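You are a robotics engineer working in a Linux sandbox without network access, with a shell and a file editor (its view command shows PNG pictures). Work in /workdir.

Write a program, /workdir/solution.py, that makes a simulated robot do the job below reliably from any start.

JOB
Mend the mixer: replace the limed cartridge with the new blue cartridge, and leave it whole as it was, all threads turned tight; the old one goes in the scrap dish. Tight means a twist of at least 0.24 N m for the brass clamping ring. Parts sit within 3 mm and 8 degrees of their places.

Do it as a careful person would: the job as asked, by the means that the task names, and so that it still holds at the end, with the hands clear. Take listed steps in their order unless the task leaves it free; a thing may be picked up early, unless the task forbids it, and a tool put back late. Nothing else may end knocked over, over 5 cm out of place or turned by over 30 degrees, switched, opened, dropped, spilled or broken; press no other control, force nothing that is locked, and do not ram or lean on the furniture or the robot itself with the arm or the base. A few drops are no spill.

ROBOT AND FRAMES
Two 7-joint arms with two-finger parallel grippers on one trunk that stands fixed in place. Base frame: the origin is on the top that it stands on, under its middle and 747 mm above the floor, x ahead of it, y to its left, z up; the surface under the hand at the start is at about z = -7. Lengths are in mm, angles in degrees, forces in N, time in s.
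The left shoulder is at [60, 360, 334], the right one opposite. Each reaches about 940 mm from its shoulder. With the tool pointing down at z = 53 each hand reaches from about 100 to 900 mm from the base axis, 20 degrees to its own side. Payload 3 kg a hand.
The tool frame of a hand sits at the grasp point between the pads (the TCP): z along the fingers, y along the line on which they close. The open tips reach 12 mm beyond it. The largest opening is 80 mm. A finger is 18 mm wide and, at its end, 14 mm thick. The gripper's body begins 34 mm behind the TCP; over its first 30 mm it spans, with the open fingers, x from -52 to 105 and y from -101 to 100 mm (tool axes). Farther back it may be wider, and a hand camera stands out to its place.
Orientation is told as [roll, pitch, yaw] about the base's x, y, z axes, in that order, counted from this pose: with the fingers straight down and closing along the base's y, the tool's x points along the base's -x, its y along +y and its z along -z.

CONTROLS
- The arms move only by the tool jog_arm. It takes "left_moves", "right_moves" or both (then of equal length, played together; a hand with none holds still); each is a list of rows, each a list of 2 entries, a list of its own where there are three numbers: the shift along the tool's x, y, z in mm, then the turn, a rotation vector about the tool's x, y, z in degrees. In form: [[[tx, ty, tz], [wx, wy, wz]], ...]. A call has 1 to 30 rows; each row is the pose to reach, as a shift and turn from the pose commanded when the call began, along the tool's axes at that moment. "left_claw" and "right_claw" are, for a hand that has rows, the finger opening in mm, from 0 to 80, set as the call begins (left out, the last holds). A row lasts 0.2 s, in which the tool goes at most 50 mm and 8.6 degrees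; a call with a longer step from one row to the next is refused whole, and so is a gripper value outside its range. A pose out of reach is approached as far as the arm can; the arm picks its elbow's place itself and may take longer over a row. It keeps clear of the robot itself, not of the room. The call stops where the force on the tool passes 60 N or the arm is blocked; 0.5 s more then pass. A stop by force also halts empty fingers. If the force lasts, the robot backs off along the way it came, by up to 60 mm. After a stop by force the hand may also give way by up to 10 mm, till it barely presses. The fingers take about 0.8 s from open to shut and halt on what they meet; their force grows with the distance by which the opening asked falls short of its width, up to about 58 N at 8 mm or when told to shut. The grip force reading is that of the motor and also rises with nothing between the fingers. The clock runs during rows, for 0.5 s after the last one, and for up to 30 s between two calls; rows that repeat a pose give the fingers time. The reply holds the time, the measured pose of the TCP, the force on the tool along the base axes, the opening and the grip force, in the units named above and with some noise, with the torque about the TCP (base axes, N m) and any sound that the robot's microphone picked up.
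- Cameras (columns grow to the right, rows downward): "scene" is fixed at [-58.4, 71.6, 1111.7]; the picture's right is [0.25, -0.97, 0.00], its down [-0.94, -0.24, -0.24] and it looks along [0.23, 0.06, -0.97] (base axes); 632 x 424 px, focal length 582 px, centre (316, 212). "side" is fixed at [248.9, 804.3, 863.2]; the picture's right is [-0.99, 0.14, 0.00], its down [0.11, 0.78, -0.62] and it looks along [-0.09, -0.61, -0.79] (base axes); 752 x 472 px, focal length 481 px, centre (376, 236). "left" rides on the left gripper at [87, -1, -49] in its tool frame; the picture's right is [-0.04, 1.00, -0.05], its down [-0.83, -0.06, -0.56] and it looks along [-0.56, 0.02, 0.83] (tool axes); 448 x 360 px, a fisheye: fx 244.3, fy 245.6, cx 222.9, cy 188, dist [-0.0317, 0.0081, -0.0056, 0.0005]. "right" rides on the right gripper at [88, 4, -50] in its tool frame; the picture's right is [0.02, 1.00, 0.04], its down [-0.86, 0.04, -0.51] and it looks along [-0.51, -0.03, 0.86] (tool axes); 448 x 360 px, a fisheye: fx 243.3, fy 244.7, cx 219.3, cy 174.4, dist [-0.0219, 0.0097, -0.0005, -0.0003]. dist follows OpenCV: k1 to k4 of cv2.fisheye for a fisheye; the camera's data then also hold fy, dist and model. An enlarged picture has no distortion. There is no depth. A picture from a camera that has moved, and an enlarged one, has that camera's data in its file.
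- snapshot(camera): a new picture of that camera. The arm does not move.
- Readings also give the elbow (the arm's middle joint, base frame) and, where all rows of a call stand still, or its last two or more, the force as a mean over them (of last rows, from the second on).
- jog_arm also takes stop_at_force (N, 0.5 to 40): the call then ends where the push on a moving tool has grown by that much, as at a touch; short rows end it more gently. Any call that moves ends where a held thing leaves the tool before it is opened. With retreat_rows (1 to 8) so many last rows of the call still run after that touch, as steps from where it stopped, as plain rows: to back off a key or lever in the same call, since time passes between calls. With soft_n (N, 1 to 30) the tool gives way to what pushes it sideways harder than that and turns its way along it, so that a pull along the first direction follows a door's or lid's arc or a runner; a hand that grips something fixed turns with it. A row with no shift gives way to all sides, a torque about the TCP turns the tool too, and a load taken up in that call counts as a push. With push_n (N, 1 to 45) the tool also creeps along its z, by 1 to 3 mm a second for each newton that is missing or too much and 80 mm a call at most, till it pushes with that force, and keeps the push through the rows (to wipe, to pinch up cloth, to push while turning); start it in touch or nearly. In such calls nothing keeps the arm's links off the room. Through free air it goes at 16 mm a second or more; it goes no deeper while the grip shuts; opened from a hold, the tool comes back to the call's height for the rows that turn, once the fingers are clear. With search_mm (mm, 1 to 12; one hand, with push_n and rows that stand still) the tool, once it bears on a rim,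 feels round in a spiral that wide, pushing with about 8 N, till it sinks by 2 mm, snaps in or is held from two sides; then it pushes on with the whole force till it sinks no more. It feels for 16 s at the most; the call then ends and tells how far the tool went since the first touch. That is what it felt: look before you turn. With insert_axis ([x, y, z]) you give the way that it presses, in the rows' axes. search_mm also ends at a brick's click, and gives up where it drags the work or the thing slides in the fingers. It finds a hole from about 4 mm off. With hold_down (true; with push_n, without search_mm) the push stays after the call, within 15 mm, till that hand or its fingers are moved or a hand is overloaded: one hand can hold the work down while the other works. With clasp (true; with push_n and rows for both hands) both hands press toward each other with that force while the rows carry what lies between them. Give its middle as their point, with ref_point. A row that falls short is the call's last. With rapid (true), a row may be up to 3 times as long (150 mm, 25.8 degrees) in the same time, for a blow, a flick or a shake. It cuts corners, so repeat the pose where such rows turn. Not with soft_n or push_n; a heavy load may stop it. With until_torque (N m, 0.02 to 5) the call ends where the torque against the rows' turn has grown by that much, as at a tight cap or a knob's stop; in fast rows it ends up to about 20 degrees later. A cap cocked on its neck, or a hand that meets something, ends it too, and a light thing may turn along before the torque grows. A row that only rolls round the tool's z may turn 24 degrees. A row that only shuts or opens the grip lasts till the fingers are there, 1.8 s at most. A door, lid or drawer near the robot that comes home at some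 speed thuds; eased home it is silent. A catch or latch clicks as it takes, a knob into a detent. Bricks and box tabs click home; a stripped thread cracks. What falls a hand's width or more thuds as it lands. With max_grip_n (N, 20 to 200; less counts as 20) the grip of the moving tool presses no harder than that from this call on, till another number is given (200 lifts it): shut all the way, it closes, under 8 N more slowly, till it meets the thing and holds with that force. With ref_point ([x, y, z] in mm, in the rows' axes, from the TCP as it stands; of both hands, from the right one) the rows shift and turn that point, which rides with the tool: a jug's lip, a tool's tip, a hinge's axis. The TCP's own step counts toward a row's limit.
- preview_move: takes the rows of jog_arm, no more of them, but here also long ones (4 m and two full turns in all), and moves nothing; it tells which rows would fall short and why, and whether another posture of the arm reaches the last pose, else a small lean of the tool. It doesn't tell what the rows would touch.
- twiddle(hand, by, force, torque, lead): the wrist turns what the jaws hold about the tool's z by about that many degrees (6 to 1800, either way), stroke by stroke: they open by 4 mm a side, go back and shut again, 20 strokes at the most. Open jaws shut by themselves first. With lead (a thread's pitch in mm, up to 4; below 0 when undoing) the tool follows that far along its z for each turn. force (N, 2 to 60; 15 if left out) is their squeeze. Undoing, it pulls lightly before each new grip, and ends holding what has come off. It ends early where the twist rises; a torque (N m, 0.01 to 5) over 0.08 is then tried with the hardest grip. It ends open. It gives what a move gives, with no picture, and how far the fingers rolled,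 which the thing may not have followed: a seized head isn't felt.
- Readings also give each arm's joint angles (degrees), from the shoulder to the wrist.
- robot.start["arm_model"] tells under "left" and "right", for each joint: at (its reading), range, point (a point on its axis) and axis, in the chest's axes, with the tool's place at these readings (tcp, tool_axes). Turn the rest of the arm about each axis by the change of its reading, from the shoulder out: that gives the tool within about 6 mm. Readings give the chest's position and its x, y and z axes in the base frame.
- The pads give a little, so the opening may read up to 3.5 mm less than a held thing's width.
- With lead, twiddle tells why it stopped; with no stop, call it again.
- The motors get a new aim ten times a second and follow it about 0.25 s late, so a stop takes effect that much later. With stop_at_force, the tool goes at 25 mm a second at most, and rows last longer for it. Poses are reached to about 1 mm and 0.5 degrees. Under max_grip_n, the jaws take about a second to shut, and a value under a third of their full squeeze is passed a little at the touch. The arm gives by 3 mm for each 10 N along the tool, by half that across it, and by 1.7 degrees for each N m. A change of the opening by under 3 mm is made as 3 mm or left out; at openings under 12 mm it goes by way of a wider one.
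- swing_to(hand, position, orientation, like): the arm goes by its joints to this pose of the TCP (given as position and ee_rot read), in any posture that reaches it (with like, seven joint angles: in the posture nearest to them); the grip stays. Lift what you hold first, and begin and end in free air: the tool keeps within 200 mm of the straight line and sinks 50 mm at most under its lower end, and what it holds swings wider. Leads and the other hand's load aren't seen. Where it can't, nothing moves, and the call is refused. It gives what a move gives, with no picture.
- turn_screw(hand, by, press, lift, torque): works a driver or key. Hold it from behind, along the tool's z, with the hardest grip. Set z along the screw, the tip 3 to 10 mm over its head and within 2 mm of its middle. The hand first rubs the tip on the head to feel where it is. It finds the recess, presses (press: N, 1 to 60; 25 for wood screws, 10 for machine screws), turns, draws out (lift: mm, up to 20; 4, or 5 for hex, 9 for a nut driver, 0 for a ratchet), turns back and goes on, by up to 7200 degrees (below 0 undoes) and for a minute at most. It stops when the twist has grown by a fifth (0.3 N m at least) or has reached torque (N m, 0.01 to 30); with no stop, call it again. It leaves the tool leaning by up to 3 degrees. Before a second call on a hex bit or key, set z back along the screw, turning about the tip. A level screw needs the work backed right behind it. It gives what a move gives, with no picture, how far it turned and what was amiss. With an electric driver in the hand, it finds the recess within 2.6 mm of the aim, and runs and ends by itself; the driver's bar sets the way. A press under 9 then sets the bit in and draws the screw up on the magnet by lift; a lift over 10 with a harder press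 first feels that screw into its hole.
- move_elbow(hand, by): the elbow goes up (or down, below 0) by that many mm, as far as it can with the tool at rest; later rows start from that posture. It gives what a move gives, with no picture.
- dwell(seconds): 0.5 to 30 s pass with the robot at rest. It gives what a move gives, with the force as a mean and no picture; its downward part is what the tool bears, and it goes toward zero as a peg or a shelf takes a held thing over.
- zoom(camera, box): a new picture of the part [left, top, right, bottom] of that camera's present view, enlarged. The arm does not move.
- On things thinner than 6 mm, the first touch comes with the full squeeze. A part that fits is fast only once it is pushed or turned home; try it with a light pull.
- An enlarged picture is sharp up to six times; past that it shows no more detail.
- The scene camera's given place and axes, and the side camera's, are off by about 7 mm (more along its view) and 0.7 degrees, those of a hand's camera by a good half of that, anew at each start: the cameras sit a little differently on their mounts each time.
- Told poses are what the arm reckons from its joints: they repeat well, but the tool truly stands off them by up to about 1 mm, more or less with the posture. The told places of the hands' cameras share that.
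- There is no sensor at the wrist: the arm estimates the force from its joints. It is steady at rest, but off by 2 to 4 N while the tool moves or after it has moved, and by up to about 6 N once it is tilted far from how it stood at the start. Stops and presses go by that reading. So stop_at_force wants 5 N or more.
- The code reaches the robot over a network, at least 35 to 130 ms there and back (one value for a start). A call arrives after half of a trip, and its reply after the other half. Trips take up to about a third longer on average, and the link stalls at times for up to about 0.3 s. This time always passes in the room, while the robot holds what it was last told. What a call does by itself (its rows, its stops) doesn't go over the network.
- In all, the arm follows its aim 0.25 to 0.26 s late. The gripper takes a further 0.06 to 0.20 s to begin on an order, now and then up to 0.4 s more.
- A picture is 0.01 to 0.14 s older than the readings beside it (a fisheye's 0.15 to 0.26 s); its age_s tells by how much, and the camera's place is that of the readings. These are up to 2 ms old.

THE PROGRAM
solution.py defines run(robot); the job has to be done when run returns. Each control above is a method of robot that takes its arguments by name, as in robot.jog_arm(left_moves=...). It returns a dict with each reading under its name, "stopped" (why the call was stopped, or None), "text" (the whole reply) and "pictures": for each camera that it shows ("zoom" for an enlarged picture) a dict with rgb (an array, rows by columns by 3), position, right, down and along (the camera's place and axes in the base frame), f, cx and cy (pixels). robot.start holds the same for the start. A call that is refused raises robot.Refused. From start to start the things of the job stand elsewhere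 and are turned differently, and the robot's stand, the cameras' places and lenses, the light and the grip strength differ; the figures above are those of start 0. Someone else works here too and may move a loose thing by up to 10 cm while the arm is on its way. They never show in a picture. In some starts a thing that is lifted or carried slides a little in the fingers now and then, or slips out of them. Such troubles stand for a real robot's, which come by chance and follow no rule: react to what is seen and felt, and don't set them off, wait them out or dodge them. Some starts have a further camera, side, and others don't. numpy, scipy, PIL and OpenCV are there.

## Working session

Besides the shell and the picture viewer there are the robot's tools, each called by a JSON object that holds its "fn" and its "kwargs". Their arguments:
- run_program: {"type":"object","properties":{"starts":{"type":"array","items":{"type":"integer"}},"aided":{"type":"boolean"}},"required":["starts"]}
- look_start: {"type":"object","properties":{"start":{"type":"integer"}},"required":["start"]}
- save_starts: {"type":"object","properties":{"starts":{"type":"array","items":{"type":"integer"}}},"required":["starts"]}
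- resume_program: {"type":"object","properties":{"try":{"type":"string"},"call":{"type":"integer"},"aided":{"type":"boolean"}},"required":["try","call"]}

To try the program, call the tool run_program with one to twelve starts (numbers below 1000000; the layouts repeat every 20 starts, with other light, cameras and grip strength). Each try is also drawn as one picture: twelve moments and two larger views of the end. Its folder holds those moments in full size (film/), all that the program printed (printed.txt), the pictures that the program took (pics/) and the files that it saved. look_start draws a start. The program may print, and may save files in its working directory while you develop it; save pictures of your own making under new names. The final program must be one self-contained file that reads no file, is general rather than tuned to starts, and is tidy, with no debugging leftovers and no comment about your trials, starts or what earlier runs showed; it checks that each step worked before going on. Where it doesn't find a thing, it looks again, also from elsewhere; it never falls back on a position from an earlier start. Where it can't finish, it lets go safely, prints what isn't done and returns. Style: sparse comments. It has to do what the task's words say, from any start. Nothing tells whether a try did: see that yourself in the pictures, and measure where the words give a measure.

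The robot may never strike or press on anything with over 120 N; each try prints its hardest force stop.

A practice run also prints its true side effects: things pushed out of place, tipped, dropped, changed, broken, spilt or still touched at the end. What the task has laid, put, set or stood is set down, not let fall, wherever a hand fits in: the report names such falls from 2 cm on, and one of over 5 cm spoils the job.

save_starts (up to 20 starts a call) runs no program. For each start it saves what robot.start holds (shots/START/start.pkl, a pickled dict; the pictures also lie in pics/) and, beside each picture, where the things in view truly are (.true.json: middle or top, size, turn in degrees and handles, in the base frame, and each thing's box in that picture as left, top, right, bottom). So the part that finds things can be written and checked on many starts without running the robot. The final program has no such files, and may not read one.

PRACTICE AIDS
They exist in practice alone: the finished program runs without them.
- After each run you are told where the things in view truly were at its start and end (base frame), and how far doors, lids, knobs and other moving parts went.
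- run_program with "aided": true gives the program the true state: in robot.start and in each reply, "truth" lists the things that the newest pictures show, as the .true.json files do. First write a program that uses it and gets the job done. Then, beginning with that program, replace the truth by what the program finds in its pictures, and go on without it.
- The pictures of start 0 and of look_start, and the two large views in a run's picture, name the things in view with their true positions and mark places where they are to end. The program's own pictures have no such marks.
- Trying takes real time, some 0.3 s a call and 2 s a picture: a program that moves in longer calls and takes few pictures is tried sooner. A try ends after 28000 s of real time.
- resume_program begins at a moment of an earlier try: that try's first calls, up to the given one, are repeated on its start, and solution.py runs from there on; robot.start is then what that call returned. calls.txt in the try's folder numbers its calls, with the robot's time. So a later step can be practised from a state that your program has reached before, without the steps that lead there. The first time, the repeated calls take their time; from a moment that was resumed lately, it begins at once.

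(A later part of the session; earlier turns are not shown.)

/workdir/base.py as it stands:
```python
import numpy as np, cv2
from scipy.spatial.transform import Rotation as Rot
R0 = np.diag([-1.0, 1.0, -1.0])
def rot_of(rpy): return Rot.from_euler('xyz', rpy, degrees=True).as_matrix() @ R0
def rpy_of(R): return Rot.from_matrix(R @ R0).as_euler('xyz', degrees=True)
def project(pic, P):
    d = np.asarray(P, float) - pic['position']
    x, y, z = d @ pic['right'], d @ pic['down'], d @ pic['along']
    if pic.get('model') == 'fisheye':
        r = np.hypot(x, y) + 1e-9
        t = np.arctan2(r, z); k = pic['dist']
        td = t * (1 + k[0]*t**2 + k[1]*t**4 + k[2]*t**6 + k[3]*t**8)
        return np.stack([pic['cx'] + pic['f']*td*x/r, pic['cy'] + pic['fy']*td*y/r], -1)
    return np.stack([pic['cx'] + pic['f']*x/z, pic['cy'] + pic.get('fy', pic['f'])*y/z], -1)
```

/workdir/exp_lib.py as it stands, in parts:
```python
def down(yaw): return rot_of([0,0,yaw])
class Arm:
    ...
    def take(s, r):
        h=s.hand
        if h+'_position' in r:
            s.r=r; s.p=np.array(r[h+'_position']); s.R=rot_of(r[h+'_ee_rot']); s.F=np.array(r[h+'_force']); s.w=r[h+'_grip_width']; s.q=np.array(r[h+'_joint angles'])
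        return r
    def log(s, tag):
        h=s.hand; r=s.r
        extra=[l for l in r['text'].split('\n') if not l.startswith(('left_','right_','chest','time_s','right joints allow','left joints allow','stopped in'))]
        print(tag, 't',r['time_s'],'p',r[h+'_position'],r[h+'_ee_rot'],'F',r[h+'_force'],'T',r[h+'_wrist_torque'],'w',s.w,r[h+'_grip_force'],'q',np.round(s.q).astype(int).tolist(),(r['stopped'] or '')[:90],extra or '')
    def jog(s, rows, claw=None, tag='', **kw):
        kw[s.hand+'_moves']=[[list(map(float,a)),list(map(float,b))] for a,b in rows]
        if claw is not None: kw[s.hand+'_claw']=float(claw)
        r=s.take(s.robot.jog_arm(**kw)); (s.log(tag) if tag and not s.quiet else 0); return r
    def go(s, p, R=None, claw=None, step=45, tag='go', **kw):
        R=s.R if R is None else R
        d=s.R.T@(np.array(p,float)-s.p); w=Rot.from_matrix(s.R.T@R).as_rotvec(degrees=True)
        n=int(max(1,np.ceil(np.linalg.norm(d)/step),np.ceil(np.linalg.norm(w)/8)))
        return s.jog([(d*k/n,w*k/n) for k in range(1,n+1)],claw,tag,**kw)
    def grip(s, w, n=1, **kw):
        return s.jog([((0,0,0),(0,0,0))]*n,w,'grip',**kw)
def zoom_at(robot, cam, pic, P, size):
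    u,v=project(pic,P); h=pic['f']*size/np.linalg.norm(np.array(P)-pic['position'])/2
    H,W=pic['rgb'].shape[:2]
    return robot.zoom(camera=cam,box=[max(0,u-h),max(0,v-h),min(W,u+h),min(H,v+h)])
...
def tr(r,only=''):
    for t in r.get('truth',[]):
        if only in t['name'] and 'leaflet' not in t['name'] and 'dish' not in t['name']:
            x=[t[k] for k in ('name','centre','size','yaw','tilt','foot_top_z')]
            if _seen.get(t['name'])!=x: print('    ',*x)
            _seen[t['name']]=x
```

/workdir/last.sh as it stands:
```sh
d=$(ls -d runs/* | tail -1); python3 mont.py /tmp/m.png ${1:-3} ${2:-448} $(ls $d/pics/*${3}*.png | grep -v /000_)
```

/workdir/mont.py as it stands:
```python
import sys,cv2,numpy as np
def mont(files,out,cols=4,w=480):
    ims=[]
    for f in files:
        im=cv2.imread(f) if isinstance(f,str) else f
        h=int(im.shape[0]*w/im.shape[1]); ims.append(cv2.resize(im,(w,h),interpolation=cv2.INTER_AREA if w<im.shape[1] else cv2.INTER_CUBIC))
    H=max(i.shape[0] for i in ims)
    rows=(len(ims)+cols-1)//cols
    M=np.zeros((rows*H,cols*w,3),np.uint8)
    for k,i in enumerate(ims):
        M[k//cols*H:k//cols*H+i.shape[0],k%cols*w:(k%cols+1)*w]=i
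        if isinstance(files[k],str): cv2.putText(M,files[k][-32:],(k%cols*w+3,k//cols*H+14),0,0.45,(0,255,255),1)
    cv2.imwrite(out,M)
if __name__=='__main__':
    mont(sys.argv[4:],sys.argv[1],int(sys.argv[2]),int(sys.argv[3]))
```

{"fn": "resume_program", "kwargs": {"try": "012_start16", "call": 17, "aided": true}}

```text
start 16: the program ran to its end; ended at 31 s after 8 calls; force stops 0; side effects: mixer shroud is still touched; picture: runs/017_start16/film.png
truly, at the start (base frame, mm): blue cartridge middle [216.0, -183.0, 35.0], turned -141.0 degrees; chrome shroud middle [294.0, 3.0, 118.0], turned -83.0 degrees; mixer lever middle [260.0, -1.0, 151.0], turned -83.0 degrees; scrap dish top [114.0, -98.0, 1.0], turned -179.0 degrees; basin mixer leaflet middle [550.0, 327.0, 122.0], turned -62.0 degrees
truly, at the end (base frame, mm): blue cartridge middle [216.0, -183.0, 35.0], turned -141.0 degrees; brass clamping ring middle [294.0, 3.0, 115.0], turned -83.0 degrees; chrome shroud middle [294.0, 3.0, 129.0], turned -83.0 degrees; mixer lever middle [415.0, -185.0, 10.0], turned -83.0 degrees; limed cartridge middle [292.0, 3.0, 118.0], turned -83.0 degrees; scrap dish top [114.0, -98.0, 1.0], turned -179.0 degrees; red scrap dish middle [114.0, -98.0, 7.0], turned -179.0 degrees; basin mixer leaflet middle [550.0, 327.0, 122.0], turned -62.0 degrees
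start t 25.0 p [294.5, 3.3, 122.9] [0.0, 0.3, 7.0] F [0.2, 0.4, 0.3] T [-0.01, -0.02, 0.04] w 50.2 39.8 q [20, 6, 36, 150, -7, 26, 55]  
grip t 25.8 p [294.5, 3.3, 122.9] [0.0, 0.3, 7.0] F [0.2, 0.2, 0.3] T [0.0, -0.03, 0.04] w 50.2 39.6 q [20, 6, 36, 150, -7, 26, 55]  
pull t 26.6 p [294.5, 3.3, 123.0] [0.1, 0.3, 7.0] F [5.0, 6.7, -18.2] T [0.06, -0.12, 0.05] w 50.2 39.3 q [20, 6, 36, 150, -7, 26, 55]  
pull t 27.4 p [294.5, 3.3, 123.0] [0.1, 0.3, 7.0] F [5.9, 7.8, -21.3] T [0.07, -0.14, 0.04] w 50.2 40.0 q [20, 6, 36, 150, -7, 26, 55]  
pull t 28.1 p [294.5, 3.3, 123.0] [0.0, 0.3, 7.0] F [6.9, 8.8, -24.2] T [0.07, -0.12, 0.02] w 50.2 39.8 q [20, 6, 36, 150, -7, 26, 55]  
pull t 28.9 p [294.5, 3.3, 123.0] [0.0, 0.4, 6.9] F [7.6, 10.2, -27.3] T [0.04, -0.12, 0.04] w 50.2 39.4 q [20, 6, 36, 150, -7, 26, 55]  
pull t 29.7 p [294.4, 3.1, 123.9] [0.0, 0.5, 6.9] F [7.9, 9.8, -29.6] T [0.09, -0.07, -0.04] w 50.2 40.4 q [20, 5, 36, 150, -7, 26, 55]  
pull t 30.4 p [294.9, 2.6, 135.4] [0.1, 0.3, 7.0] F [-0.6, 0.5, -1.0] T [0.01, 0.09, -0.1] w 50.2 40.5 q [19, 3, 37, 150, -3, 27, 52]  ['heard: pop']
     chrome shroud [294.0, 3.0, 129.0] [51.0, 51.0, 24.0] -83.0 0 [117.0, 142.0]
```

```bash
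cd /workdir; cat runs/017_start16/calls.txt | tail -4; cat > e.py <<'E'
def run(robot):
    a=Arm(robot,'right'); a.log('start')
    def t(n='ring'): tr(robot.zoom(camera='right',box=[110,150,340,330]),n)
    c=np.array([294.2,3.2,118]); R=down(7); tz=-3
    a.go([c[0],c[1],215],R,tag='')
    P=np.array([450,-80,tz+18])
    a.go([P[0],P[1],215],R,tag='')
    a.go(P+[0,0,10],R,tag='')
    a.go(P+[0,0,-5],R,step=2,stop_at_force=5)
    a.grip(70)
    a.go(P+[0,0,80],R,tag='')
    r=robot.snapshot(camera='right');tr(r,'shroud')
    zoom_at(robot,'right',r['pictures']['right'],P,90)
    a.go([P[0],P[1],215],R,tag='')
    a.go([c[0],c[1],195],R,64,tag='')
    r=robot.snapshot(camera='right')
    zoom_at(robot,'right',r['pictures']['right'],c+[0,0,10],90)
    a.go([c[0],c[1],130],R,step=15,tag='')
    a.go([c[0],c[1],124],R,step=2)
    a.grip(0,max_grip_n=40); t()
    for k in range(2):
        a.jog([((0,0,-0.01*j),(0,0,-2*j)) for j in range(1,6)],tag='turn',until_torque=1.0); t()
    a.jog([((0,0,-0.04*j),(0,0,-10*j)) for j in range(1,19)],tag='turn',until_torque=1.0); t()
E
cat base.py exp_lib.py e.py > solution.py
```

```text
22 28.9 s jog_arm
23 29.7 s jog_arm
24 30.4 s jog_arm
25 30.5 s zoom
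```

{"fn": "resume_program", "kwargs": {"try": "017_start16", "call": 24, "aided": true}}

```text
start 16: the program ran to its end; ended at 55 s after 22 calls; force stops 0; side effects: mixer ring is still touched; mixer ring was turned back after it was tightened; picture: runs/018_start16/film.png
truly, at the start (base frame, mm): blue cartridge middle [216.0, -183.0, 35.0], turned -141.0 degrees; chrome shroud middle [294.0, 3.0, 118.0], turned -83.0 degrees; mixer lever middle [260.0, -1.0, 151.0], turned -83.0 degrees; scrap dish top [114.0, -98.0, 1.0], turned -179.0 degrees; basin mixer leaflet middle [550.0, 327.0, 122.0], turned -62.0 degrees
truly, at the end (base frame, mm): blue cartridge middle [216.0, -183.0, 35.0], turned -141.0 degrees; brass clamping ring middle [294.0, 3.0, 115.0], turned 117.0 degrees; chrome shroud middle [450.0, -80.0, 9.0], turned -82.0 degrees; mixer lever middle [415.0, -185.0, 10.0], turned -83.0 degrees; limed cartridge middle [292.0, 3.0, 118.0], turned -83.0 degrees; scrap dish top [114.0, -98.0, 1.0], turned -179.0 degrees; red scrap dish middle [114.0, -98.0, 7.0], turned -179.0 degrees; basin mixer leaflet middle [550.0, 327.0, 122.0], turned -62.0 degrees
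start t 30.4 p [294.9, 2.5, 135.4] [0.1, 0.3, 7.0] F [-0.6, 0.5, -1.0] T [0.01, 0.09, -0.1] w 50.2 39.9 q [19, 3, 37, 150, -3, 27, 52]  ['heard: pop']
go t 37.8 p [450.2, -79.7, 14.8] [0.0, 0.1, 7.1] F [-0.6, 0.3, 0.7] T [-0.01, -0.09, 0.1] w 50.2 39.2 q [19, 29, 12, 137, -23, 16, 45] stopped in row 7 (right hand): the force on the tool changed by as much as was asked; the  
grip t 38.8 p [450.2, -79.7, 14.8] [0.0, 0.1, 7.1] F [-0.5, 0.2, 0.5] T [-0.01, -0.08, 0.1] w 69.9 0.1 q [19, 29, 12, 137, -23, 16, 45]  
     chrome shroud [450.0, -80.0, 9.0] [51.0, 51.0, 24.0] -82.0 0 [-3.0, 21.0]
go t 45.6 p [293.9, 3.1, 124.0] [0.2, 0.2, 7.0] F [0.3, -0.7, 0.5] T [0.09, 0.06, 0.14] w 63.8 0.1 q [19, 5, 36, 150, -7, 25, 55]  
grip t 47.0 p [293.9, 3.0, 124.0] [0.2, 0.2, 7.0] F [0.1, -0.7, 0.7] T [0.08, 0.05, 0.15] w 42.9 39.2 q [19, 5, 36, 150, -7, 25, 55]  
     brass clamping ring [294.0, 3.0, 115.0] [44.0, 44.0, 13.0] -83.0 0 [108.0, 121.0]
turn t 48.6 p [293.9, 3.1, 124.1] [0.2, 0.2, 16.6] F [2.0, -1.2, 0.7] T [0.12, 0.24, -0.12] w 42.9 39.2 q [19, 5, 37, 150, -7, 26, 46]  
     brass clamping ring [294.0, 3.0, 115.0] [44.0, 44.0, 13.0] -73.0 0 [108.0, 121.0]
turn t 50.3 p [293.9, 3.1, 124.1] [0.2, 0.2, 26.9] F [0.8, 1.0, -0.7] T [0.0, 0.03, 0.05] w 42.9 39.3 q [18, 6, 38, 150, -7, 26, 35]  
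     brass clamping ring [294.0, 3.0, 115.0] [44.0, 44.0, 13.0] -63.0 0 [108.0, 121.0]
turn t 54.5 p [293.9, 3.1, 125.0] [0.0, -0.3, -152.7] F [-0.4, 1.5, -0.9] T [-0.44, -0.29, 0.07] w 42.9 39.9 q [-7, 9, 61, 150, -18, 27, -138]  
     brass clamping ring [294.0, 3.0, 115.0] [44.0, 44.0, 13.0] 118.0 0 [109.0, 122.0]
```

```bash
cd /workdir; sh last.sh 3 400 zoom
```

```text
(no output)
```

View /tmp/m.png

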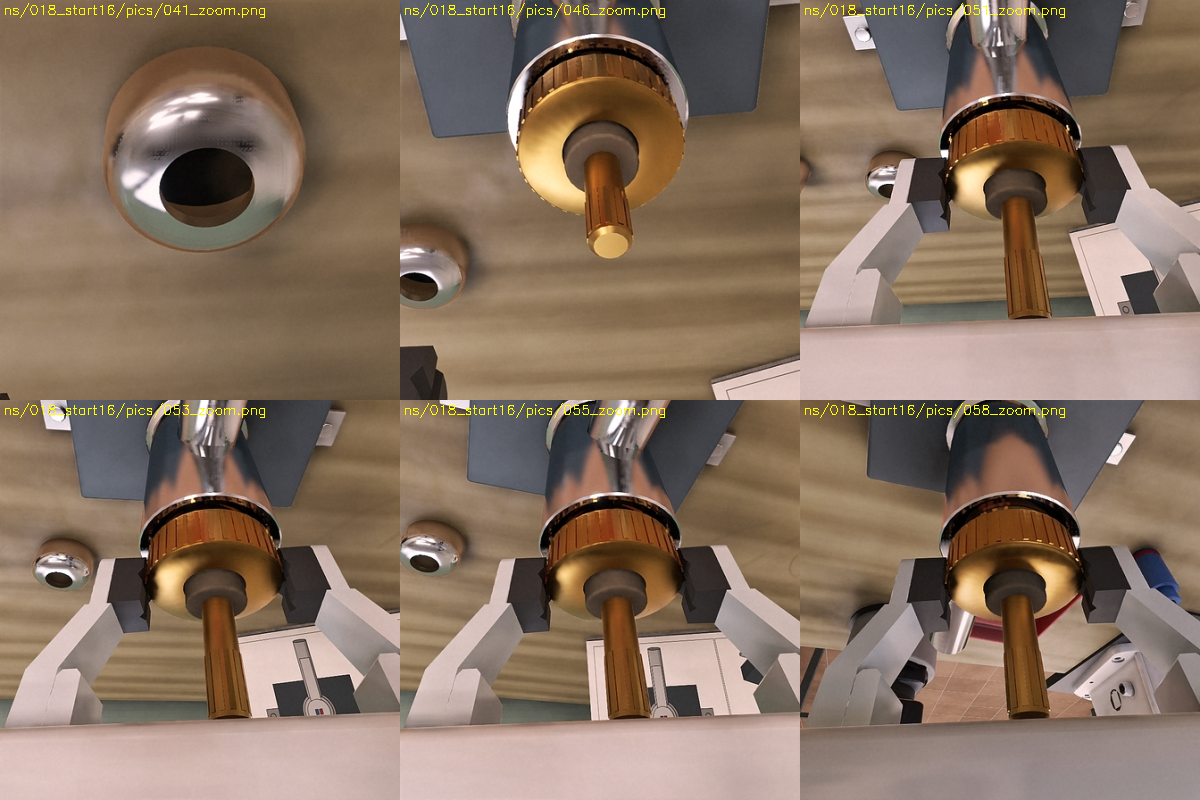

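```bash
cd /workdir; cat runs/018_start16/calls.txt | tail -2; cat > e.py <<'E'
def run(robot):
    a=Arm(robot,'right'); a.log('start')
    def t(n='ring'): tr(robot.zoom(camera='right',box=[110,150,340,330]),n)
    off=False
    for k in range(8):
        a.quiet=True
        a.grip(56)
        a.jog([((0,0,0),(0,0,20*j)) for j in range(1,10)])
        a.grip(0)
        a.quiet=False
        for i in range(2):
            r=a.jog([((0,0,-0.055*j),(0,0,-10*j)) for j in range(1,10)],tag='',until_torque=1.0)
            if r.get('heard'): print(r['heard'])
            z=a.p[2]
            a.jog([((0,0,-2),(0,0,0))],tag='pull')
            if a.p[2]>z+1.2: off=True; break
            a.jog([((0,0,2),(0,0,0))],tag='')
        t()
        if off: break
    c=np.array([294.0,3.1,118]); R=down(7); tz=-3
    a.go([c[0],c[1],215],a.R,step=10,tag='')
    a.go([c[0],c[1],215],down(90),tag='')
    P=np.array([450,20,tz+16])
    a.go([P[0],P[1],215],R,tag='')
    a.go(P+[0,0,10],R,tag='')
    a.go(P+[0,0,-5],R,step=2,stop_at_force=5)
    a.grip(70)
    a.go(P+[0,0,80],R,tag='')
    r=robot.snapshot(camera='right');tr(r,'ring')
    zoom_at(robot,'right',r['pictures']['right'],P,90)
    a.go([P[0],P[1],215],R,tag='')
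    a.go([c[0],c[1],195],R,40,tag='')
    r=robot.snapshot(camera='right')
    zoom_at(robot,'right',r['pictures']['right'],c+[0,0,10],70)
E
cat base.py exp_lib.py e.py > solution.py
```

```text
45 54.5 s jog_arm
46 54.6 s zoom
```

{"fn": "resume_program", "kwargs": {"try": "018_start16", "call": 45, "aided": true}}

```text
start 16: the program ran to its end; ended at 135 s after 62 calls; force stops 0; side effects: none; picture: runs/019_start16/film.png
truly, at the start (base frame, mm): blue cartridge middle [216.0, -183.0, 35.0], turned -141.0 degrees; chrome shroud middle [294.0, 3.0, 118.0], turned -83.0 degrees; mixer lever middle [260.0, -1.0, 151.0], turned -83.0 degrees; scrap dish top [114.0, -98.0, 1.0], turned -179.0 degrees; basin mixer leaflet middle [550.0, 327.0, 122.0], turned -62.0 degrees
truly, at the end (base frame, mm): blue cartridge middle [216.0, -183.0, 35.0], turned -141.0 degrees; brass clamping ring middle [297.0, 3.0, 123.0], turned -52.0 degrees; chrome shroud middle [450.0, -80.0, 9.0], turned -82.0 degrees; mixer lever middle [415.0, -185.0, 10.0], turned -83.0 degrees; limed cartridge middle [292.0, 3.0, 118.0], turned -83.0 degrees; scrap dish top [114.0, -98.0, 1.0], turned -179.0 degrees; red scrap dish middle [114.0, -98.0, 7.0], turned -179.0 degrees; basin mixer leaflet middle [550.0, 327.0, 122.0], turned -62.0 degrees
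start t 54.5 p [293.9, 3.0, 124.9] [0.0, -0.3, -152.7] F [-0.4, 1.5, -0.9] T [-0.44, -0.29, 0.07] w 42.9 39.7 q [-7, 9, 61, 150, -18, 27, -138]  
pull t 62.4 p [293.9, 3.3, 125.6] [0.2, -0.1, 117.1] F [2.2, 0.6, -8.7] T [0.27, 0.06, 0.12] w 42.9 38.6 q [10, 6, 46, 150, -9, 26, -53]  
pull t 66.3 p [293.8, 3.2, 126.0] [-0.1, 0.1, -152.6] F [4.0, 5.0, -12.1] T [-0.08, 0.05, -0.02] w 42.9 39.2 q [-5, 8, 60, 150, -16, 26, -139]  
     brass clamping ring [294.0, 3.0, 116.0] [44.0, 44.0, 13.0] -62.0 0 [109.0, 123.0]
pull t 75.1 p [293.9, 3.5, 126.7] [0.2, 0.0, 117.2] F [1.7, -1.0, -7.6] T [0.42, -0.11, -0.03] w 42.9 39.0 q [11, 6, 45, 150, -9, 26, -54]  
pull t 79.1 p [293.9, 3.2, 127.4] [-0.1, -0.1, -152.7] F [3.5, 3.9, -10.3] T [0.11, -0.02, -0.01] w 42.9 39.1 q [-4, 8, 59, 150, -14, 27, -140]  
     brass clamping ring [294.0, 3.0, 117.0] [44.0, 44.0, 13.0] 118.0 0 [110.0, 124.0]
pull t 88.0 p [293.8, 3.4, 127.8] [0.2, 0.0, 117.0] F [1.6, -1.4, -5.5] T [0.31, -0.2, -0.06] w 42.9 38.7 q [11, 5, 45, 150, -8, 26, -54]  
pull t 92.0 p [293.7, 3.4, 128.4] [-0.1, -0.3, -152.9] F [3.6, 6.0, -7.5] T [-0.19, -0.11, -0.02] w 42.9 38.7 q [-3, 7, 58, 150, -13, 27, -141]  
     brass clamping ring [294.0, 3.0, 118.0] [44.0, 44.0, 13.0] -62.0 0 [111.0, 125.0]
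pull t 100.6 p [293.9, 3.3, 128.9] [0.0, -0.1, 117.2] F [2.8, 1.2, -5.3] T [0.14, 0.13, -0.02] w 42.9 38.6 q [12, 5, 44, 150, -7, 26, -55]  
pull t 104.5 p [293.9, 3.2, 129.3] [-0.2, -0.2, -152.8] F [5.0, 6.0, -14.0] T [-0.05, -0.04, 0.03] w 42.9 38.6 q [-2, 6, 57, 150, -12, 27, -142]  
     brass clamping ring [294.0, 3.0, 119.0] [44.0, 44.0, 13.0] 118.0 0 [112.0, 125.0]
pull t 113.1 p [293.9, 3.4, 129.8] [0.3, -0.2, 117.6] F [-1.0, 2.7, -6.3] T [0.14, -0.06, 0.03] w 42.9 39.1 q [12, 5, 44, 150, -7, 27, -56]  
pull t 117.0 p [294.1, 2.9, 131.7] [-0.2, -0.2, -153.0] F [0.4, 0.5, -0.1] T [0.0, 0.09, -0.06] w 42.9 39.0 q [-2, 6, 57, 150, -10, 27, -143]  
     brass clamping ring [294.0, 3.0, 121.0] [44.0, 44.0, 13.0] -62.0 0 [114.0, 128.0]
go t 130.2 p [449.8, 20.6, 9.1] [-0.1, -0.1, 7.0] F [0.7, 0.2, 0.5] T [0.04, 0.05, 0.1] w 0.0 34.5 q [-78, -58, 126, 119, 72, 46, -7] stopped in row 8 (right hand): the force on the tool changed by as much as was asked; the  
grip t 131.5 p [449.8, 20.5, 9.2] [0.0, -0.1, 7.1] F [0.8, -0.2, 1.4] T [0.07, 0.13, 0.12] w 69.5 0.1 q [-78, -58, 126, 119, 72, 46, -7]  
     brass clamping ring [297.0, 3.0, 123.0] [44.0, 44.0, 13.0] -52.0 20 [106.0, 140.0]
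```

```bash
cd /workdir; d=$(ls -d runs/* | tail -1); tail -3 $d/calls.txt; python3 mont.py /tmp/m.png 2 500 $(ls $d/pics/*zoom.png | tail -2)
```

```text
105 135.0 s jog_arm
106 135.1 s snapshot
107 135.1 s zoom
```

View /tmp/m.png

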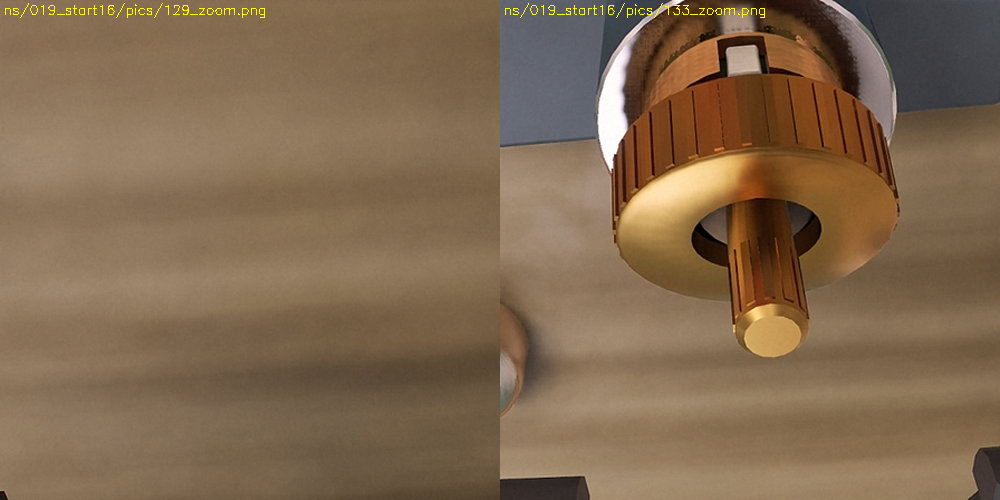

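```bash
cd /workdir; sed -n 88,99p runs/019_start16/calls.txt | tr '\n' ';'; cat > e.py <<'E'
def run(robot):
    a=Arm(robot,'right'); a.log('start')
    def t(n='ring'): tr(robot.zoom(camera='right',box=[110,150,340,330]),n)
    for k in range(7):
        a.jog([((0,0,-1.5),(0,0,0))],tag='pull'); t()
E
cat base.py exp_lib.py e.py > solution.py
```

```text
88 109.9 s jog_arm;89 112.3 s jog_arm;90 113.1 s jog_arm;91 113.9 s jog_arm;92 116.3 s jog_arm;93 117.0 s jog_arm;94 117.1 s zoom;95 119.7 s jog_arm;96 123.3 s jog_arm;97 126.1 s jog_arm;98 127.7 s jog_arm;99 130.2 s jog_arm;
```

{"fn": "resume_program", "kwargs": {"try": "019_start16", "call": 93, "aided": true}}

```text
start 16: the program ran to its end; ended at 123 s after 14 calls; force stops 0; side effects: mixer ring is still touched; picture: runs/020_start16/film.png
truly, at the start (base frame, mm): blue cartridge middle [216.0, -183.0, 35.0], turned -141.0 degrees; chrome shroud middle [294.0, 3.0, 118.0], turned -83.0 degrees; mixer lever middle [260.0, -1.0, 151.0], turned -83.0 degrees; scrap dish top [114.0, -98.0, 1.0], turned -179.0 degrees; basin mixer leaflet middle [550.0, 327.0, 122.0], turned -62.0 degrees
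truly, at the end (base frame, mm): blue cartridge middle [216.0, -183.0, 35.0], turned -141.0 degrees; brass clamping ring middle [294.0, 3.0, 132.0], turned -62.0 degrees; chrome shroud middle [450.0, -80.0, 9.0], turned -82.0 degrees; mixer lever middle [415.0, -185.0, 10.0], turned -83.0 degrees; limed cartridge middle [292.0, 3.0, 118.0], turned -83.0 degrees; scrap dish top [114.0, -98.0, 1.0], turned -179.0 degrees; red scrap dish middle [114.0, -98.0, 7.0], turned -179.0 degrees; basin mixer leaflet middle [550.0, 327.0, 122.0], turned -62.0 degrees
start t 117.0 p [293.9, 2.9, 131.7] [-0.2, -0.2, -153.0] F [0.4, 0.5, -0.1] T [0.0, 0.09, -0.06] w 42.9 39.3 q [-2, 6, 57, 150, -10, 27, -143]  
pull t 117.8 p [293.9, 2.7, 133.3] [-0.2, -0.2, -153.0] F [1.1, -0.5, -1.0] T [0.01, 0.14, -0.03] w 42.9 39.1 q [-2, 5, 58, 150, -9, 27, -143]  
     brass clamping ring [294.0, 3.0, 122.0] [44.0, 44.0, 13.0] -62.0 0 [115.0, 129.0]
pull t 118.7 p [294.1, 2.6, 135.0] [-0.2, -0.2, -153.1] F [-1.1, -1.0, -1.0] T [0.12, -0.01, -0.08] w 42.9 39.1 q [-2, 5, 58, 150, -8, 28, -144]  
     brass clamping ring [294.0, 3.0, 124.0] [44.0, 44.0, 13.0] -62.0 0 [117.0, 131.0]
pull t 119.5 p [293.7, 2.8, 136.8] [-0.2, -0.2, -153.0] F [-0.2, -0.6, -2.9] T [0.03, 0.01, -0.13] w 42.9 39.6 q [-3, 4, 59, 150, -7, 28, -145]  
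     brass clamping ring [294.0, 3.0, 126.0] [44.0, 44.0, 13.0] -62.0 0 [119.0, 133.0]
pull t 120.4 p [294.2, 3.4, 138.1] [-0.2, -0.2, -153.1] F [-0.7, -0.6, -1.8] T [0.0, -0.02, -0.17] w 42.9 39.3 q [-3, 4, 59, 150, -6, 28, -145]  
     brass clamping ring [294.0, 3.0, 127.0] [44.0, 44.0, 13.0] -62.0 1 [120.0, 134.0]
pull t 121.2 p [294.0, 3.3, 139.4] [-0.2, -0.2, -153.0] F [0.0, 0.1, -2.3] T [-0.05, -0.08, -0.07] w 42.9 39.0 q [-3, 3, 59, 150, -6, 28, -146]  
     brass clamping ring [294.0, 3.0, 128.0] [44.0, 44.0, 13.0] -62.0 0 [122.0, 135.0]
pull t 122.1 p [294.1, 3.2, 141.0] [-0.2, -0.2, -153.1] F [-0.1, -1.0, -3.9] T [0.12, -0.04, -0.06] w 42.9 39.0 q [-3, 3, 59, 150, -4, 28, -147]  
     brass clamping ring [294.0, 3.0, 130.0] [44.0, 44.0, 13.0] -62.0 0 [123.0, 137.0]
pull t 122.9 p [294.1, 3.3, 143.1] [-0.2, -0.2, -153.0] F [-0.4, -1.1, -0.8] T [0.21, -0.03, -0.12] w 42.9 39.5 q [-3, 2, 60, 150, -4, 29, -147]  
     brass clamping ring [294.0, 3.0, 132.0] [44.0, 44.0, 13.0] -62.0 0 [125.0, 139.0]
```

```bash
cd /workdir; cat > e.py <<'E'
def run(robot):
    a=Arm(robot,'right'); a.log('start')
    c=np.array([294.0,3.1,118])
    r=a.go([c[0],c[1],215],a.R,step=10); print(r['stopped'])
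    tr(robot.snapshot(camera='right'),'ring')
E
cat base.py exp_lib.py e.py > solution.py
```

```text
(no output)
```

{"fn": "resume_program", "kwargs": {"try": "019_start16", "call": 94, "aided": true}}

```text
start 16: the program ran to its end; ended at 120 s after 2 calls; force stops 0; side effects: mixer ring is still touched; picture: runs/021_start16/film.png
truly, at the start (base frame, mm): blue cartridge middle [216.0, -183.0, 35.0], turned -141.0 degrees; chrome shroud middle [294.0, 3.0, 118.0], turned -83.0 degrees; mixer lever middle [260.0, -1.0, 151.0], turned -83.0 degrees; scrap dish top [114.0, -98.0, 1.0], turned -179.0 degrees; basin mixer leaflet middle [550.0, 327.0, 122.0], turned -62.0 degrees
truly, at the end (base frame, mm): blue cartridge middle [216.0, -183.0, 35.0], turned -141.0 degrees; brass clamping ring middle [294.0, 3.0, 205.0], turned -62.0 degrees; chrome shroud middle [450.0, -80.0, 9.0], turned -82.0 degrees; mixer lever middle [415.0, -185.0, 10.0], turned -83.0 degrees; limed cartridge middle [292.0, 3.0, 118.0], turned -83.0 degrees; scrap dish top [114.0, -98.0, 1.0], turned -179.0 degrees; red scrap dish middle [114.0, -98.0, 7.0], turned -179.0 degrees; basin mixer leaflet middle [550.0, 327.0, 122.0], turned -62.0 degrees
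start t 117.1 p [294.0, 2.8, 131.9] [-0.2, -0.2, -153.0] F [0.4, 0.4, -0.1] T [0.0, 0.08, -0.06] w 42.9 39.6 q [-2, 6, 57, 150, -10, 27, -143]  ['1.44 times; it has an f, cx and cy of its own']
go t 119.7 p [294.1, 3.1, 215.7] [-0.2, -0.2, -153.0] F [1.3, -0.9, -2.9] T [0.13, 0.16, -0.16] w 42.9 39.0 q [3, -16, 56, 148, 20, 43, -164]  
None
     brass clamping ring [294.0, 3.0, 205.0] [44.0, 44.0, 13.0] -62.0 0 [198.0, 212.0]
```

```bash
cd /workdir; cat > e.py <<'E'
def run(robot):
    a=Arm(robot,'right'); a.log('start')
    def t(n='ring'): tr(robot.zoom(camera='right',box=[110,150,340,330]),n)
    c=np.array([294.0,3.1,118]); R=down(7); tz=-3
    a.go([c[0],c[1],215],a.R,step=5)
    a.go([c[0],c[1],215],down(90))
    P=np.array([450,20,tz+17])
    a.take(robot.swing_to(hand='right',position=[P[0],P[1],215],orientation=[0,0,7],like=[44,0,0,140,0,40,37])); a.log('swing')
    a.go(P+[0,0,10],R,tag='')
    a.go(P+[0,0,-5],R,step=2,stop_at_force=5)
    a.grip(70)
    a.go(P+[0,0,80],R,tag='')
    r=robot.snapshot(camera='right');tr(r,'ring')
    zoom_at(robot,'right',r['pictures']['right'],P,90)
    a.go([P[0],P[1],215],R,tag='')
    a.go([c[0],c[1],195],R,40,tag='')
    r=robot.snapshot(camera='right')
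    zoom_at(robot,'right',r['pictures']['right'],c+[0,0,10],70)
    a.go([c[0],c[1],140],R,step=10)
    a.grip(0,max_grip_n=200); t('limed')
    for k in range(8):
        r=a.jog([((0,0,-2),(0,0,0))],tag='pull')
    a.go([c[0],c[1],225],a.R,step=3); t('limed')
E
cat base.py exp_lib.py e.py > solution.py
```

```text
(no output)
```

{"fn": "resume_program", "kwargs": {"try": "020_start16", "call": 106, "aided": true}}

```text
start 16: the program crashed; ended at 130 s after 3 calls; force stops 0; side effects: mixer ring is still touched; picture: runs/022_start16/film.png
truly, at the start (base frame, mm): blue cartridge middle [216.0, -183.0, 35.0], turned -141.0 degrees; chrome shroud middle [294.0, 3.0, 118.0], turned -83.0 degrees; mixer lever middle [260.0, -1.0, 151.0], turned -83.0 degrees; scrap dish top [114.0, -98.0, 1.0], turned -179.0 degrees; basin mixer leaflet middle [550.0, 327.0, 122.0], turned -62.0 degrees
truly, at the end (base frame, mm): blue cartridge middle [216.0, -183.0, 35.0], turned -141.0 degrees; brass clamping ring middle [294.0, 3.0, 203.0], turned -179.0 degrees; chrome shroud middle [450.0, -80.0, 9.0], turned -82.0 degrees; mixer lever middle [415.0, -185.0, 10.0], turned -83.0 degrees; limed cartridge middle [292.0, 3.0, 118.0], turned -83.0 degrees; scrap dish top [114.0, -98.0, 1.0], turned -179.0 degrees; red scrap dish middle [114.0, -98.0, 7.0], turned -179.0 degrees; basin mixer leaflet middle [550.0, 327.0, 122.0], turned -62.0 degrees
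start t 122.9 p [294.1, 3.2, 142.9] [-0.2, -0.2, -153.0] F [-0.4, -1.1, -0.8] T [0.21, -0.03, -0.12] w 42.9 39.3 q [-3, 2, 60, 150, -4, 29, -147]  
go t 126.5 p [293.7, 3.2, 215.5] [-0.2, -0.2, -153.0] F [0.4, -1.1, -0.4] T [0.12, 0.04, -0.12] w 42.9 39.3 q [5, -15, 54, 148, 18, 43, -163]  
go t 130.1 p [294.5, 2.8, 214.2] [0.1, -0.2, 90.6] F [-0.5, -0.1, -0.2] T [-0.02, 0.01, 0.05] w 42.9 39.1 q [-16, -30, 74, 146, 40, 50, -62]  
Traceback (most recent call last):
  File "solution.py", line 58, in run
    a.take(robot.swing_to(hand='right',position=[P[0],P[1],215],orientation=[0,0,7],like=[44,0,0,140,0,40,37])); a.log('swing')
           ~~~~~~~~~~~~~~^^^^^^^^^^^^^^^^^^^^^^^^^^^^^^^^^^^^^^^^^^^^^^^^^^^^^^^^^^^^^^^^^^^^^^^^^^^^^^^^^^^^^
Refused: it found no way there; nothing moved
```

```bash
cd /workdir; sh last.sh 2 480 zoom
```

```text
ls: cannot access 'runs/022_start16/pics/*zoom*.png': No such file or directory
Traceback (most recent call last):
  File "/workdir/mont.py", line 15, in <module>
    mont(sys.argv[4:],sys.argv[1],int(sys.argv[2]),int(sys.argv[3]))
    ~~~~^^^^^^^^^^^^^^^^^^^^^^^^^^^^^^^^^^^^^^^^^^^^^^^^^^^^^^^^^^^^
  File "/workdir/mont.py", line 7, in mont
    H=max(i.shape[0] for i in ims)
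ValueError: max() iterable argument is empty
```

View /tmp/m.png

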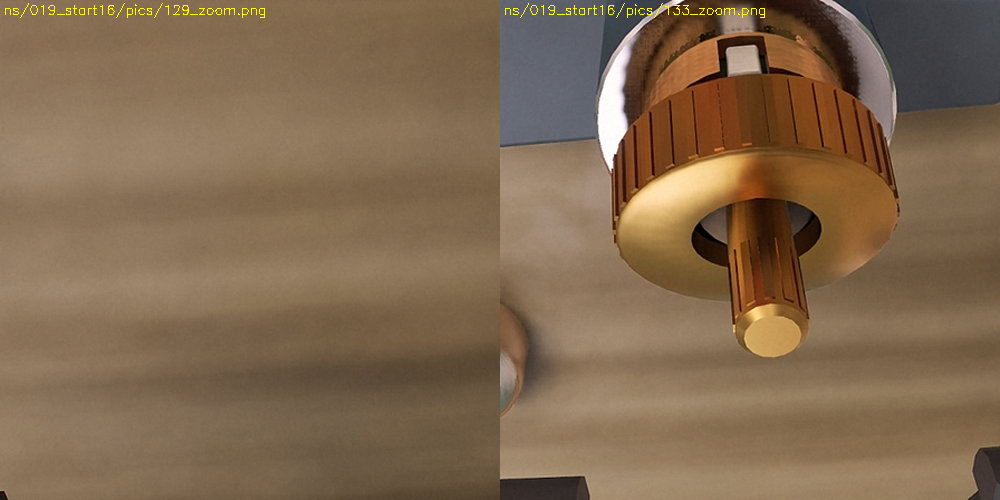

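```bash
cd /workdir; cp e.py e_next.py; cat > e.py <<'E'
def run(robot):
    a=Arm(robot,'right'); a.log('start'); print(robot.start['stopped'])
    tr(robot.snapshot(camera='right'),'ring')
E
cat base.py exp_lib.py e.py > solution.py
```

```text
(no output)
```

{"fn": "resume_program", "kwargs": {"try": "019_start16", "call": 96, "aided": true}}

```text
start 16: the program ran to its end; ended at 123 s after 1 calls; force stops 0; side effects: mixer ring is still touched; picture: runs/023_start16/film.png
truly, at the start (base frame, mm): blue cartridge middle [216.0, -183.0, 35.0], turned -141.0 degrees; chrome shroud middle [294.0, 3.0, 118.0], turned -83.0 degrees; mixer lever middle [260.0, -1.0, 151.0], turned -83.0 degrees; scrap dish top [114.0, -98.0, 1.0], turned -179.0 degrees; basin mixer leaflet middle [550.0, 327.0, 122.0], turned -62.0 degrees
truly, at the end (base frame, mm): blue cartridge middle [216.0, -183.0, 35.0], turned -141.0 degrees; brass clamping ring middle [294.0, 3.0, 204.0], turned -179.0 degrees; chrome shroud middle [450.0, -80.0, 9.0], turned -82.0 degrees; mixer lever middle [415.0, -185.0, 10.0], turned -83.0 degrees; limed cartridge middle [292.0, 3.0, 118.0], turned -83.0 degrees; scrap dish top [114.0, -98.0, 1.0], turned -179.0 degrees; red scrap dish middle [114.0, -98.0, 7.0], turned -179.0 degrees; basin mixer leaflet middle [550.0, 327.0, 122.0], turned -62.0 degrees
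start t 123.1 p [293.7, 3.0, 214.7] [0.0, -0.2, 90.5] F [0.6, 0.7, -0.5] T [-0.06, 0.03, -0.01] w 42.9 39.3 q [-16, -31, 74, 146, 40, 51, -63]  
None
     brass clamping ring [294.0, 3.0, 204.0] [44.0, 44.0, 13.0] -179.0 0 [197.0, 211.0]
```

```bash
cd /workdir; python3 - <<'E'
s=open('e_next.py').read()
s=s.replace("""    a.go([c[0],c[1],215],a.R,step=5)
    a.go([c[0],c[1],215],down(90))
""","""    b=Arm(robot,'left'); b.go([b.p[0],b.p[1],480]); b.go([330,650,480],down(45))
""")
open('e.py','w').write(s)
E
cat base.py exp_lib.py e.py > solution.py; tail -3 runs/022_start16/calls.txt
```

```text
106 122.9 s jog_arm
107 126.5 s jog_arm
108 130.1 s jog_arm
```

{"fn": "resume_program", "kwargs": {"try": "022_start16", "call": 108, "aided": true}}

```text
start 16: the program ran to its end; ended at 162 s after 26 calls; force stops 0; side effects: mixer worn is still touched; picture: runs/024_start16/film.png
truly, at the start (base frame, mm): blue cartridge middle [216.0, -183.0, 35.0], turned -141.0 degrees; chrome shroud middle [294.0, 3.0, 118.0], turned -83.0 degrees; mixer lever middle [260.0, -1.0, 151.0], turned -83.0 degrees; scrap dish top [114.0, -98.0, 1.0], turned -179.0 degrees; basin mixer leaflet middle [550.0, 327.0, 122.0], turned -62.0 degrees
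truly, at the end (base frame, mm): blue cartridge middle [216.0, -183.0, 35.0], turned -141.0 degrees; brass clamping ring middle [449.0, 19.0, 3.0], turned 103.0 degrees; chrome shroud middle [450.0, -80.0, 9.0], turned -82.0 degrees; mixer lever middle [415.0, -185.0, 10.0], turned -83.0 degrees; limed cartridge middle [293.0, 3.0, 203.0], turned -83.0 degrees; scrap dish top [114.0, -98.0, 1.0], turned -179.0 degrees; red scrap dish middle [114.0, -98.0, 7.0], turned -179.0 degrees; basin mixer leaflet middle [550.0, 327.0, 122.0], turned -62.0 degrees
480.3] [-0.1, -0.1, 0.1] F [-1.4, 1.3, -1.1] T [-0.06, -0.08, -0.12] w 80.2 0.1 q [21, -11, 6, 109, 1, 82, 27]  
go t 135.4 p [330.0, 649.0, 479.6] [0.0, 0.2, 44.9] F [-0.8, 0.5, -1.8] T [0.09, 0.03, -0.09] w 80.2 0.1 q [-6, -35, -30, 125, -17, 86, 14]  
swing t 138.7 p [450.6, 20.6, 215.6] [0.0, 0.1, 7.3] F [1.1, 0.2, -0.2] T [-0.19, 0.14, 0.08] w 42.6 38.4 q [40, 8, 4, 127, -1, 45, 38]  
go t 142.1 p [449.6, 19.6, 14.7] [0.0, 0.1, 6.8] F [-0.8, -0.4, 1.9] T [0.05, -0.1, 0.18] w 42.6 37.8 q [43, 34, 1, 126, -1, 21, 38] stopped in row 7 (right hand): the force on the tool changed by as much as was asked; the  
grip t 143.1 p [449.6, 19.6, 14.6] [0.0, 0.1, 6.8] F [-0.7, -0.5, 2.0] T [0.05, -0.11, 0.18] w 69.5 0.0 q [43, 34, 1, 126, -1, 21, 38]  
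     brass clamping ring [449.0, 19.0, 3.0] [44.0, 44.0, 13.0] 103.0 0 [-3.0, 10.0]
go t 148.7 p [293.5, 3.6, 139.5] [-0.1, 0.4, 7.1] F [0.0, -1.1, 0.8] T [0.16, 0.01, 0.18] w 40.3 0.1 q [48, 2, 10, 150, 0, 28, 50]  
grip t 150.1 p [293.6, 3.6, 139.9] [0.0, 0.4, 7.1] F [1.0, -0.6, 0.3] T [0.07, 0.1, 0.13] w 9.1 44.6 q [48, 2, 10, 150, 0, 28, 50]  
     limed cartridge [292.0, 3.0, 118.0] [26.0, 30.0, 77.0] -83.0 0 [80.0, 157.0]
pull t 150.9 p [293.6, 3.4, 140.3] [0.0, 0.4, 7.1] F [1.1, -0.4, -4.5] T [0.14, 0.1, 0.14] w 9.1 45.3 q [48, 2, 10, 150, 0, 28, 50]  
pull t 151.7 p [293.4, 3.3, 142.9] [0.0, 0.4, 7.1] F [1.6, -1.2, -7.1] T [0.17, 0.1, -0.02] w 9.1 44.7 q [48, 1, 10, 150, 0, 29, 50]  
pull t 152.5 p [293.5, 3.4, 145.0] [0.0, 0.4, 7.1] F [1.0, -1.3, -4.6] T [0.14, -0.04, -0.1] w 9.1 44.5 q [48, 1, 10, 150, 0, 29, 50]  
pull t 153.3 p [294.0, 3.9, 146.7] [-0.1, 0.4, 7.1] F [0.3, -2.5, -4.9] T [0.26, -0.07, -0.14] w 9.1 44.7 q [47, 1, 10, 150, 0, 30, 50]  
pull t 154.0 p [293.7, 3.7, 148.4] [0.0, 0.4, 7.1] F [-0.1, -0.7, -5.4] T [0.09, -0.1, -0.23] w 9.1 44.8 q [47, 0, 10, 150, 0, 30, 50]  
pull t 154.8 p [293.8, 3.6, 150.3] [0.0, 0.4, 7.1] F [-1.2, -0.1, -5.4] T [0.03, -0.15, -0.18] w 9.1 44.9 q [47, 0, 10, 150, 0, 30, 50]  
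pull t 155.6 p [293.7, 3.7, 152.4] [0.0, 0.4, 7.1] F [0.4, 0.7, -4.0] T [-0.11, -0.01, -0.15] w 9.1 45.2 q [47, 0, 10, 150, 1, 30, 50]  
pull t 156.3 p [293.7, 3.6, 156.5] [0.0, 0.4, 7.1] F [-1.1, -1.3, -7.0] T [0.21, -0.2, -0.16] w 9.1 44.8 q [47, -1, 10, 150, 1, 31, 50]  
go t 161.5 p [294.1, 2.8, 224.5] [0.0, 0.4, 7.1] F [-0.6, -2.3, -0.5] T [0.13, -0.1, -0.09] w 9.1 45.3 q [47, -10, 10, 148, 3, 43, 48]  
     limed cartridge [293.0, 3.0, 203.0] [26.0, 30.0, 77.0] -83.0 0 [164.0, 241.0]
```

```bash
cd /workdir; tail -1 runs/024_start16/calls.txt; cat > e.py <<'E'
def run(robot):
    a=Arm(robot,'right'); a.log('start')
    c=np.array([294.0,3.1,118]); R=down(7); tz=-3
    def prev(p,R):
        d=a.R.T@(np.array(p,float)-a.p); w=Rot.from_matrix(a.R.T@R).as_rotvec(degrees=True)
        r=robot.preview_move(right_moves=[[d.tolist(),w.tolist()]]); print(p,np.round(rpy_of(R)),{k:v for k,v in r.items() if k not in('truth','pictures')})
    prev([114,-98,225],down(7)); prev([114,-98,225],down(80)); prev([114,-98,60],down(80)); prev([76,-157,60],down(80)); prev([76,-157,60],down(160)); prev([105,138,60],down(90)); prev([20,0,200],down(90))
    P=np.array([350,-120,tz+60])
    a.go([P[0],P[1],225],R,tag='')
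    a.go(P+[0,0,10],R,tag='')
    a.go(P+[0,0,-5],R,step=2,stop_at_force=5)
    a.grip(50)
    a.go(P+[0,0,50],R,tag='')
    r=robot.snapshot(camera='right');tr(r,'limed')
    zoom_at(robot,'right',r['pictures']['right'],P-[0,0,20],90)
    a.go([P[0],P[1],215],R,tag='')
    a.go([c[0],c[1],195],R,40,tag='')
    a.go([c[0]+30,c[1],165],R,40,tag='')
    r=robot.snapshot(camera='right')
    zoom_at(robot,'right',r['pictures']['right'],c+[0,0,-5],70)
E
cat base.py exp_lib.py e.py > solution.py
```

```text
134 161.6 s zoom
```

{"fn": "resume_program", "kwargs": {"try": "024_start16", "call": 133, "aided": true}}

```text
start 16: the program ran to its end; ended at 173 s after 19 calls; force stops 0; side effects: none; picture: runs/025_start16/film.png
truly, at the start (base frame, mm): blue cartridge middle [216.0, -183.0, 35.0], turned -141.0 degrees; chrome shroud middle [294.0, 3.0, 118.0], turned -83.0 degrees; mixer lever middle [260.0, -1.0, 151.0], turned -83.0 degrees; scrap dish top [114.0, -98.0, 1.0], turned -179.0 degrees; basin mixer leaflet middle [550.0, 327.0, 122.0], turned -62.0 degrees
truly, at the end (base frame, mm): blue cartridge middle [216.0, -183.0, 35.0], turned -141.0 degrees; brass clamping ring middle [449.0, 19.0, 3.0], turned 101.0 degrees; chrome shroud middle [450.0, -80.0, 9.0], turned -82.0 degrees; mixer lever middle [415.0, -185.0, 10.0], turned -83.0 degrees; limed cartridge middle [349.0, -120.0, 35.0], turned -83.0 degrees; scrap dish top [114.0, -98.0, 1.0], turned -179.0 degrees; red scrap dish middle [114.0, -98.0, 7.0], turned -179.0 degrees; basin mixer leaflet middle [550.0, 327.0, 122.0], turned -62.0 degrees
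start t 161.5 p [294.4, 2.7, 224.7] [0.0, 0.4, 7.1] F [-1.1, -1.7, -0.2] T [0.03, -0.16, -0.08] w 9.1 45.4 q [47, -10, 10, 148, 3, 43, 48]  
[114, -98, 225] [0. 0. 7.] {'stopped': None, 'text': 'every row is in reach', 'every row is in reach': ''}
[114, -98, 225] [ 0.  0. 80.] {'stopped': None, 'text': 'every row is in reach', 'every row is in reach': ''}
[114, -98, 60] [ 0.  0. 80.] {'stopped': None, 'text': 'every row is in reach', 'every row is in reach': ''}
[76, -157, 60] [ 0.  0. 80.] {'stopped': None, 'text': 'right hand would fall short: row 1 (row 1: joint 4 at its end (1 is at the shoulder); short by 83.0 mm and 19.0 degrees; no clear posture reaches the last pose from here; it does with the tool turned by [-12.0, -9.0, 0.0] degrees about the base axes)', 'right hand would fall short': 'row 1 (row 1: joint 4 at its end (1 is at the shoulder); short by 83.0 mm and 19.0 degrees; no clear posture reaches the last pose from here; it does with the tool turned by [-12.0, -9.0, 0.0] degrees about the base axes)'}
[76, -157, 60] [  0.   0. 160.] {'stopped': None, 'text': 'right hand would fall short: row 1 (row 1: joint 4 at its end (1 is at the shoulder); short by 82.0 mm and 39.0 degrees; another posture of the arm reaches the last pose)', 'right hand would fall short': 'row 1 (row 1: joint 4 at its end (1 is at the shoulder); short by 82.0 mm and 39.0 degrees; another posture of the arm reaches the last pose)'}
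[105, 138, 60] [ 0.  0. 90.] {'stopped': None, 'text': 'every row is in reach', 'every row is in reach': ''}
[20, 0, 200] [ 0.  0. 90.] {'stopped': None, 'text': "right hand would fall short: row 1 (row 1: the arm would meet the robot's body; short by 59.0 mm and 18.0 degrees; no clear posture reaches the last pose from here)", 'right hand would fall short': "row 1 (row 1: the arm would meet the robot's body; short by 59.0 mm and 18.0 degrees; no clear posture reaches the last pose from here)"}
go t 166.9 p [350.4, -119.4, 57.1] [-0.3, 0.0, 7.2] F [1.6, -1.3, -0.4] T [0.19, 0.15, 0.13] w 9.1 44.8 q [41, 11, -1, 159, 0, 10, 33] stopped in row 9 (right hand): the force on the tool changed by as much as was asked; the  
grip t 168.1 p [350.1, -119.5, 57.0] [-0.4, 0.0, 7.2] F [0.2, -1.4, 0.0] T [0.1, 0.02, 0.01] w 49.4 0.2 q [41, 11, -1, 159, 0, 10, 33]  
     limed cartridge [349.0, -120.0, 35.0] [26.0, 30.0, 77.0] -83.0 0 [-3.0, 73.0]
```

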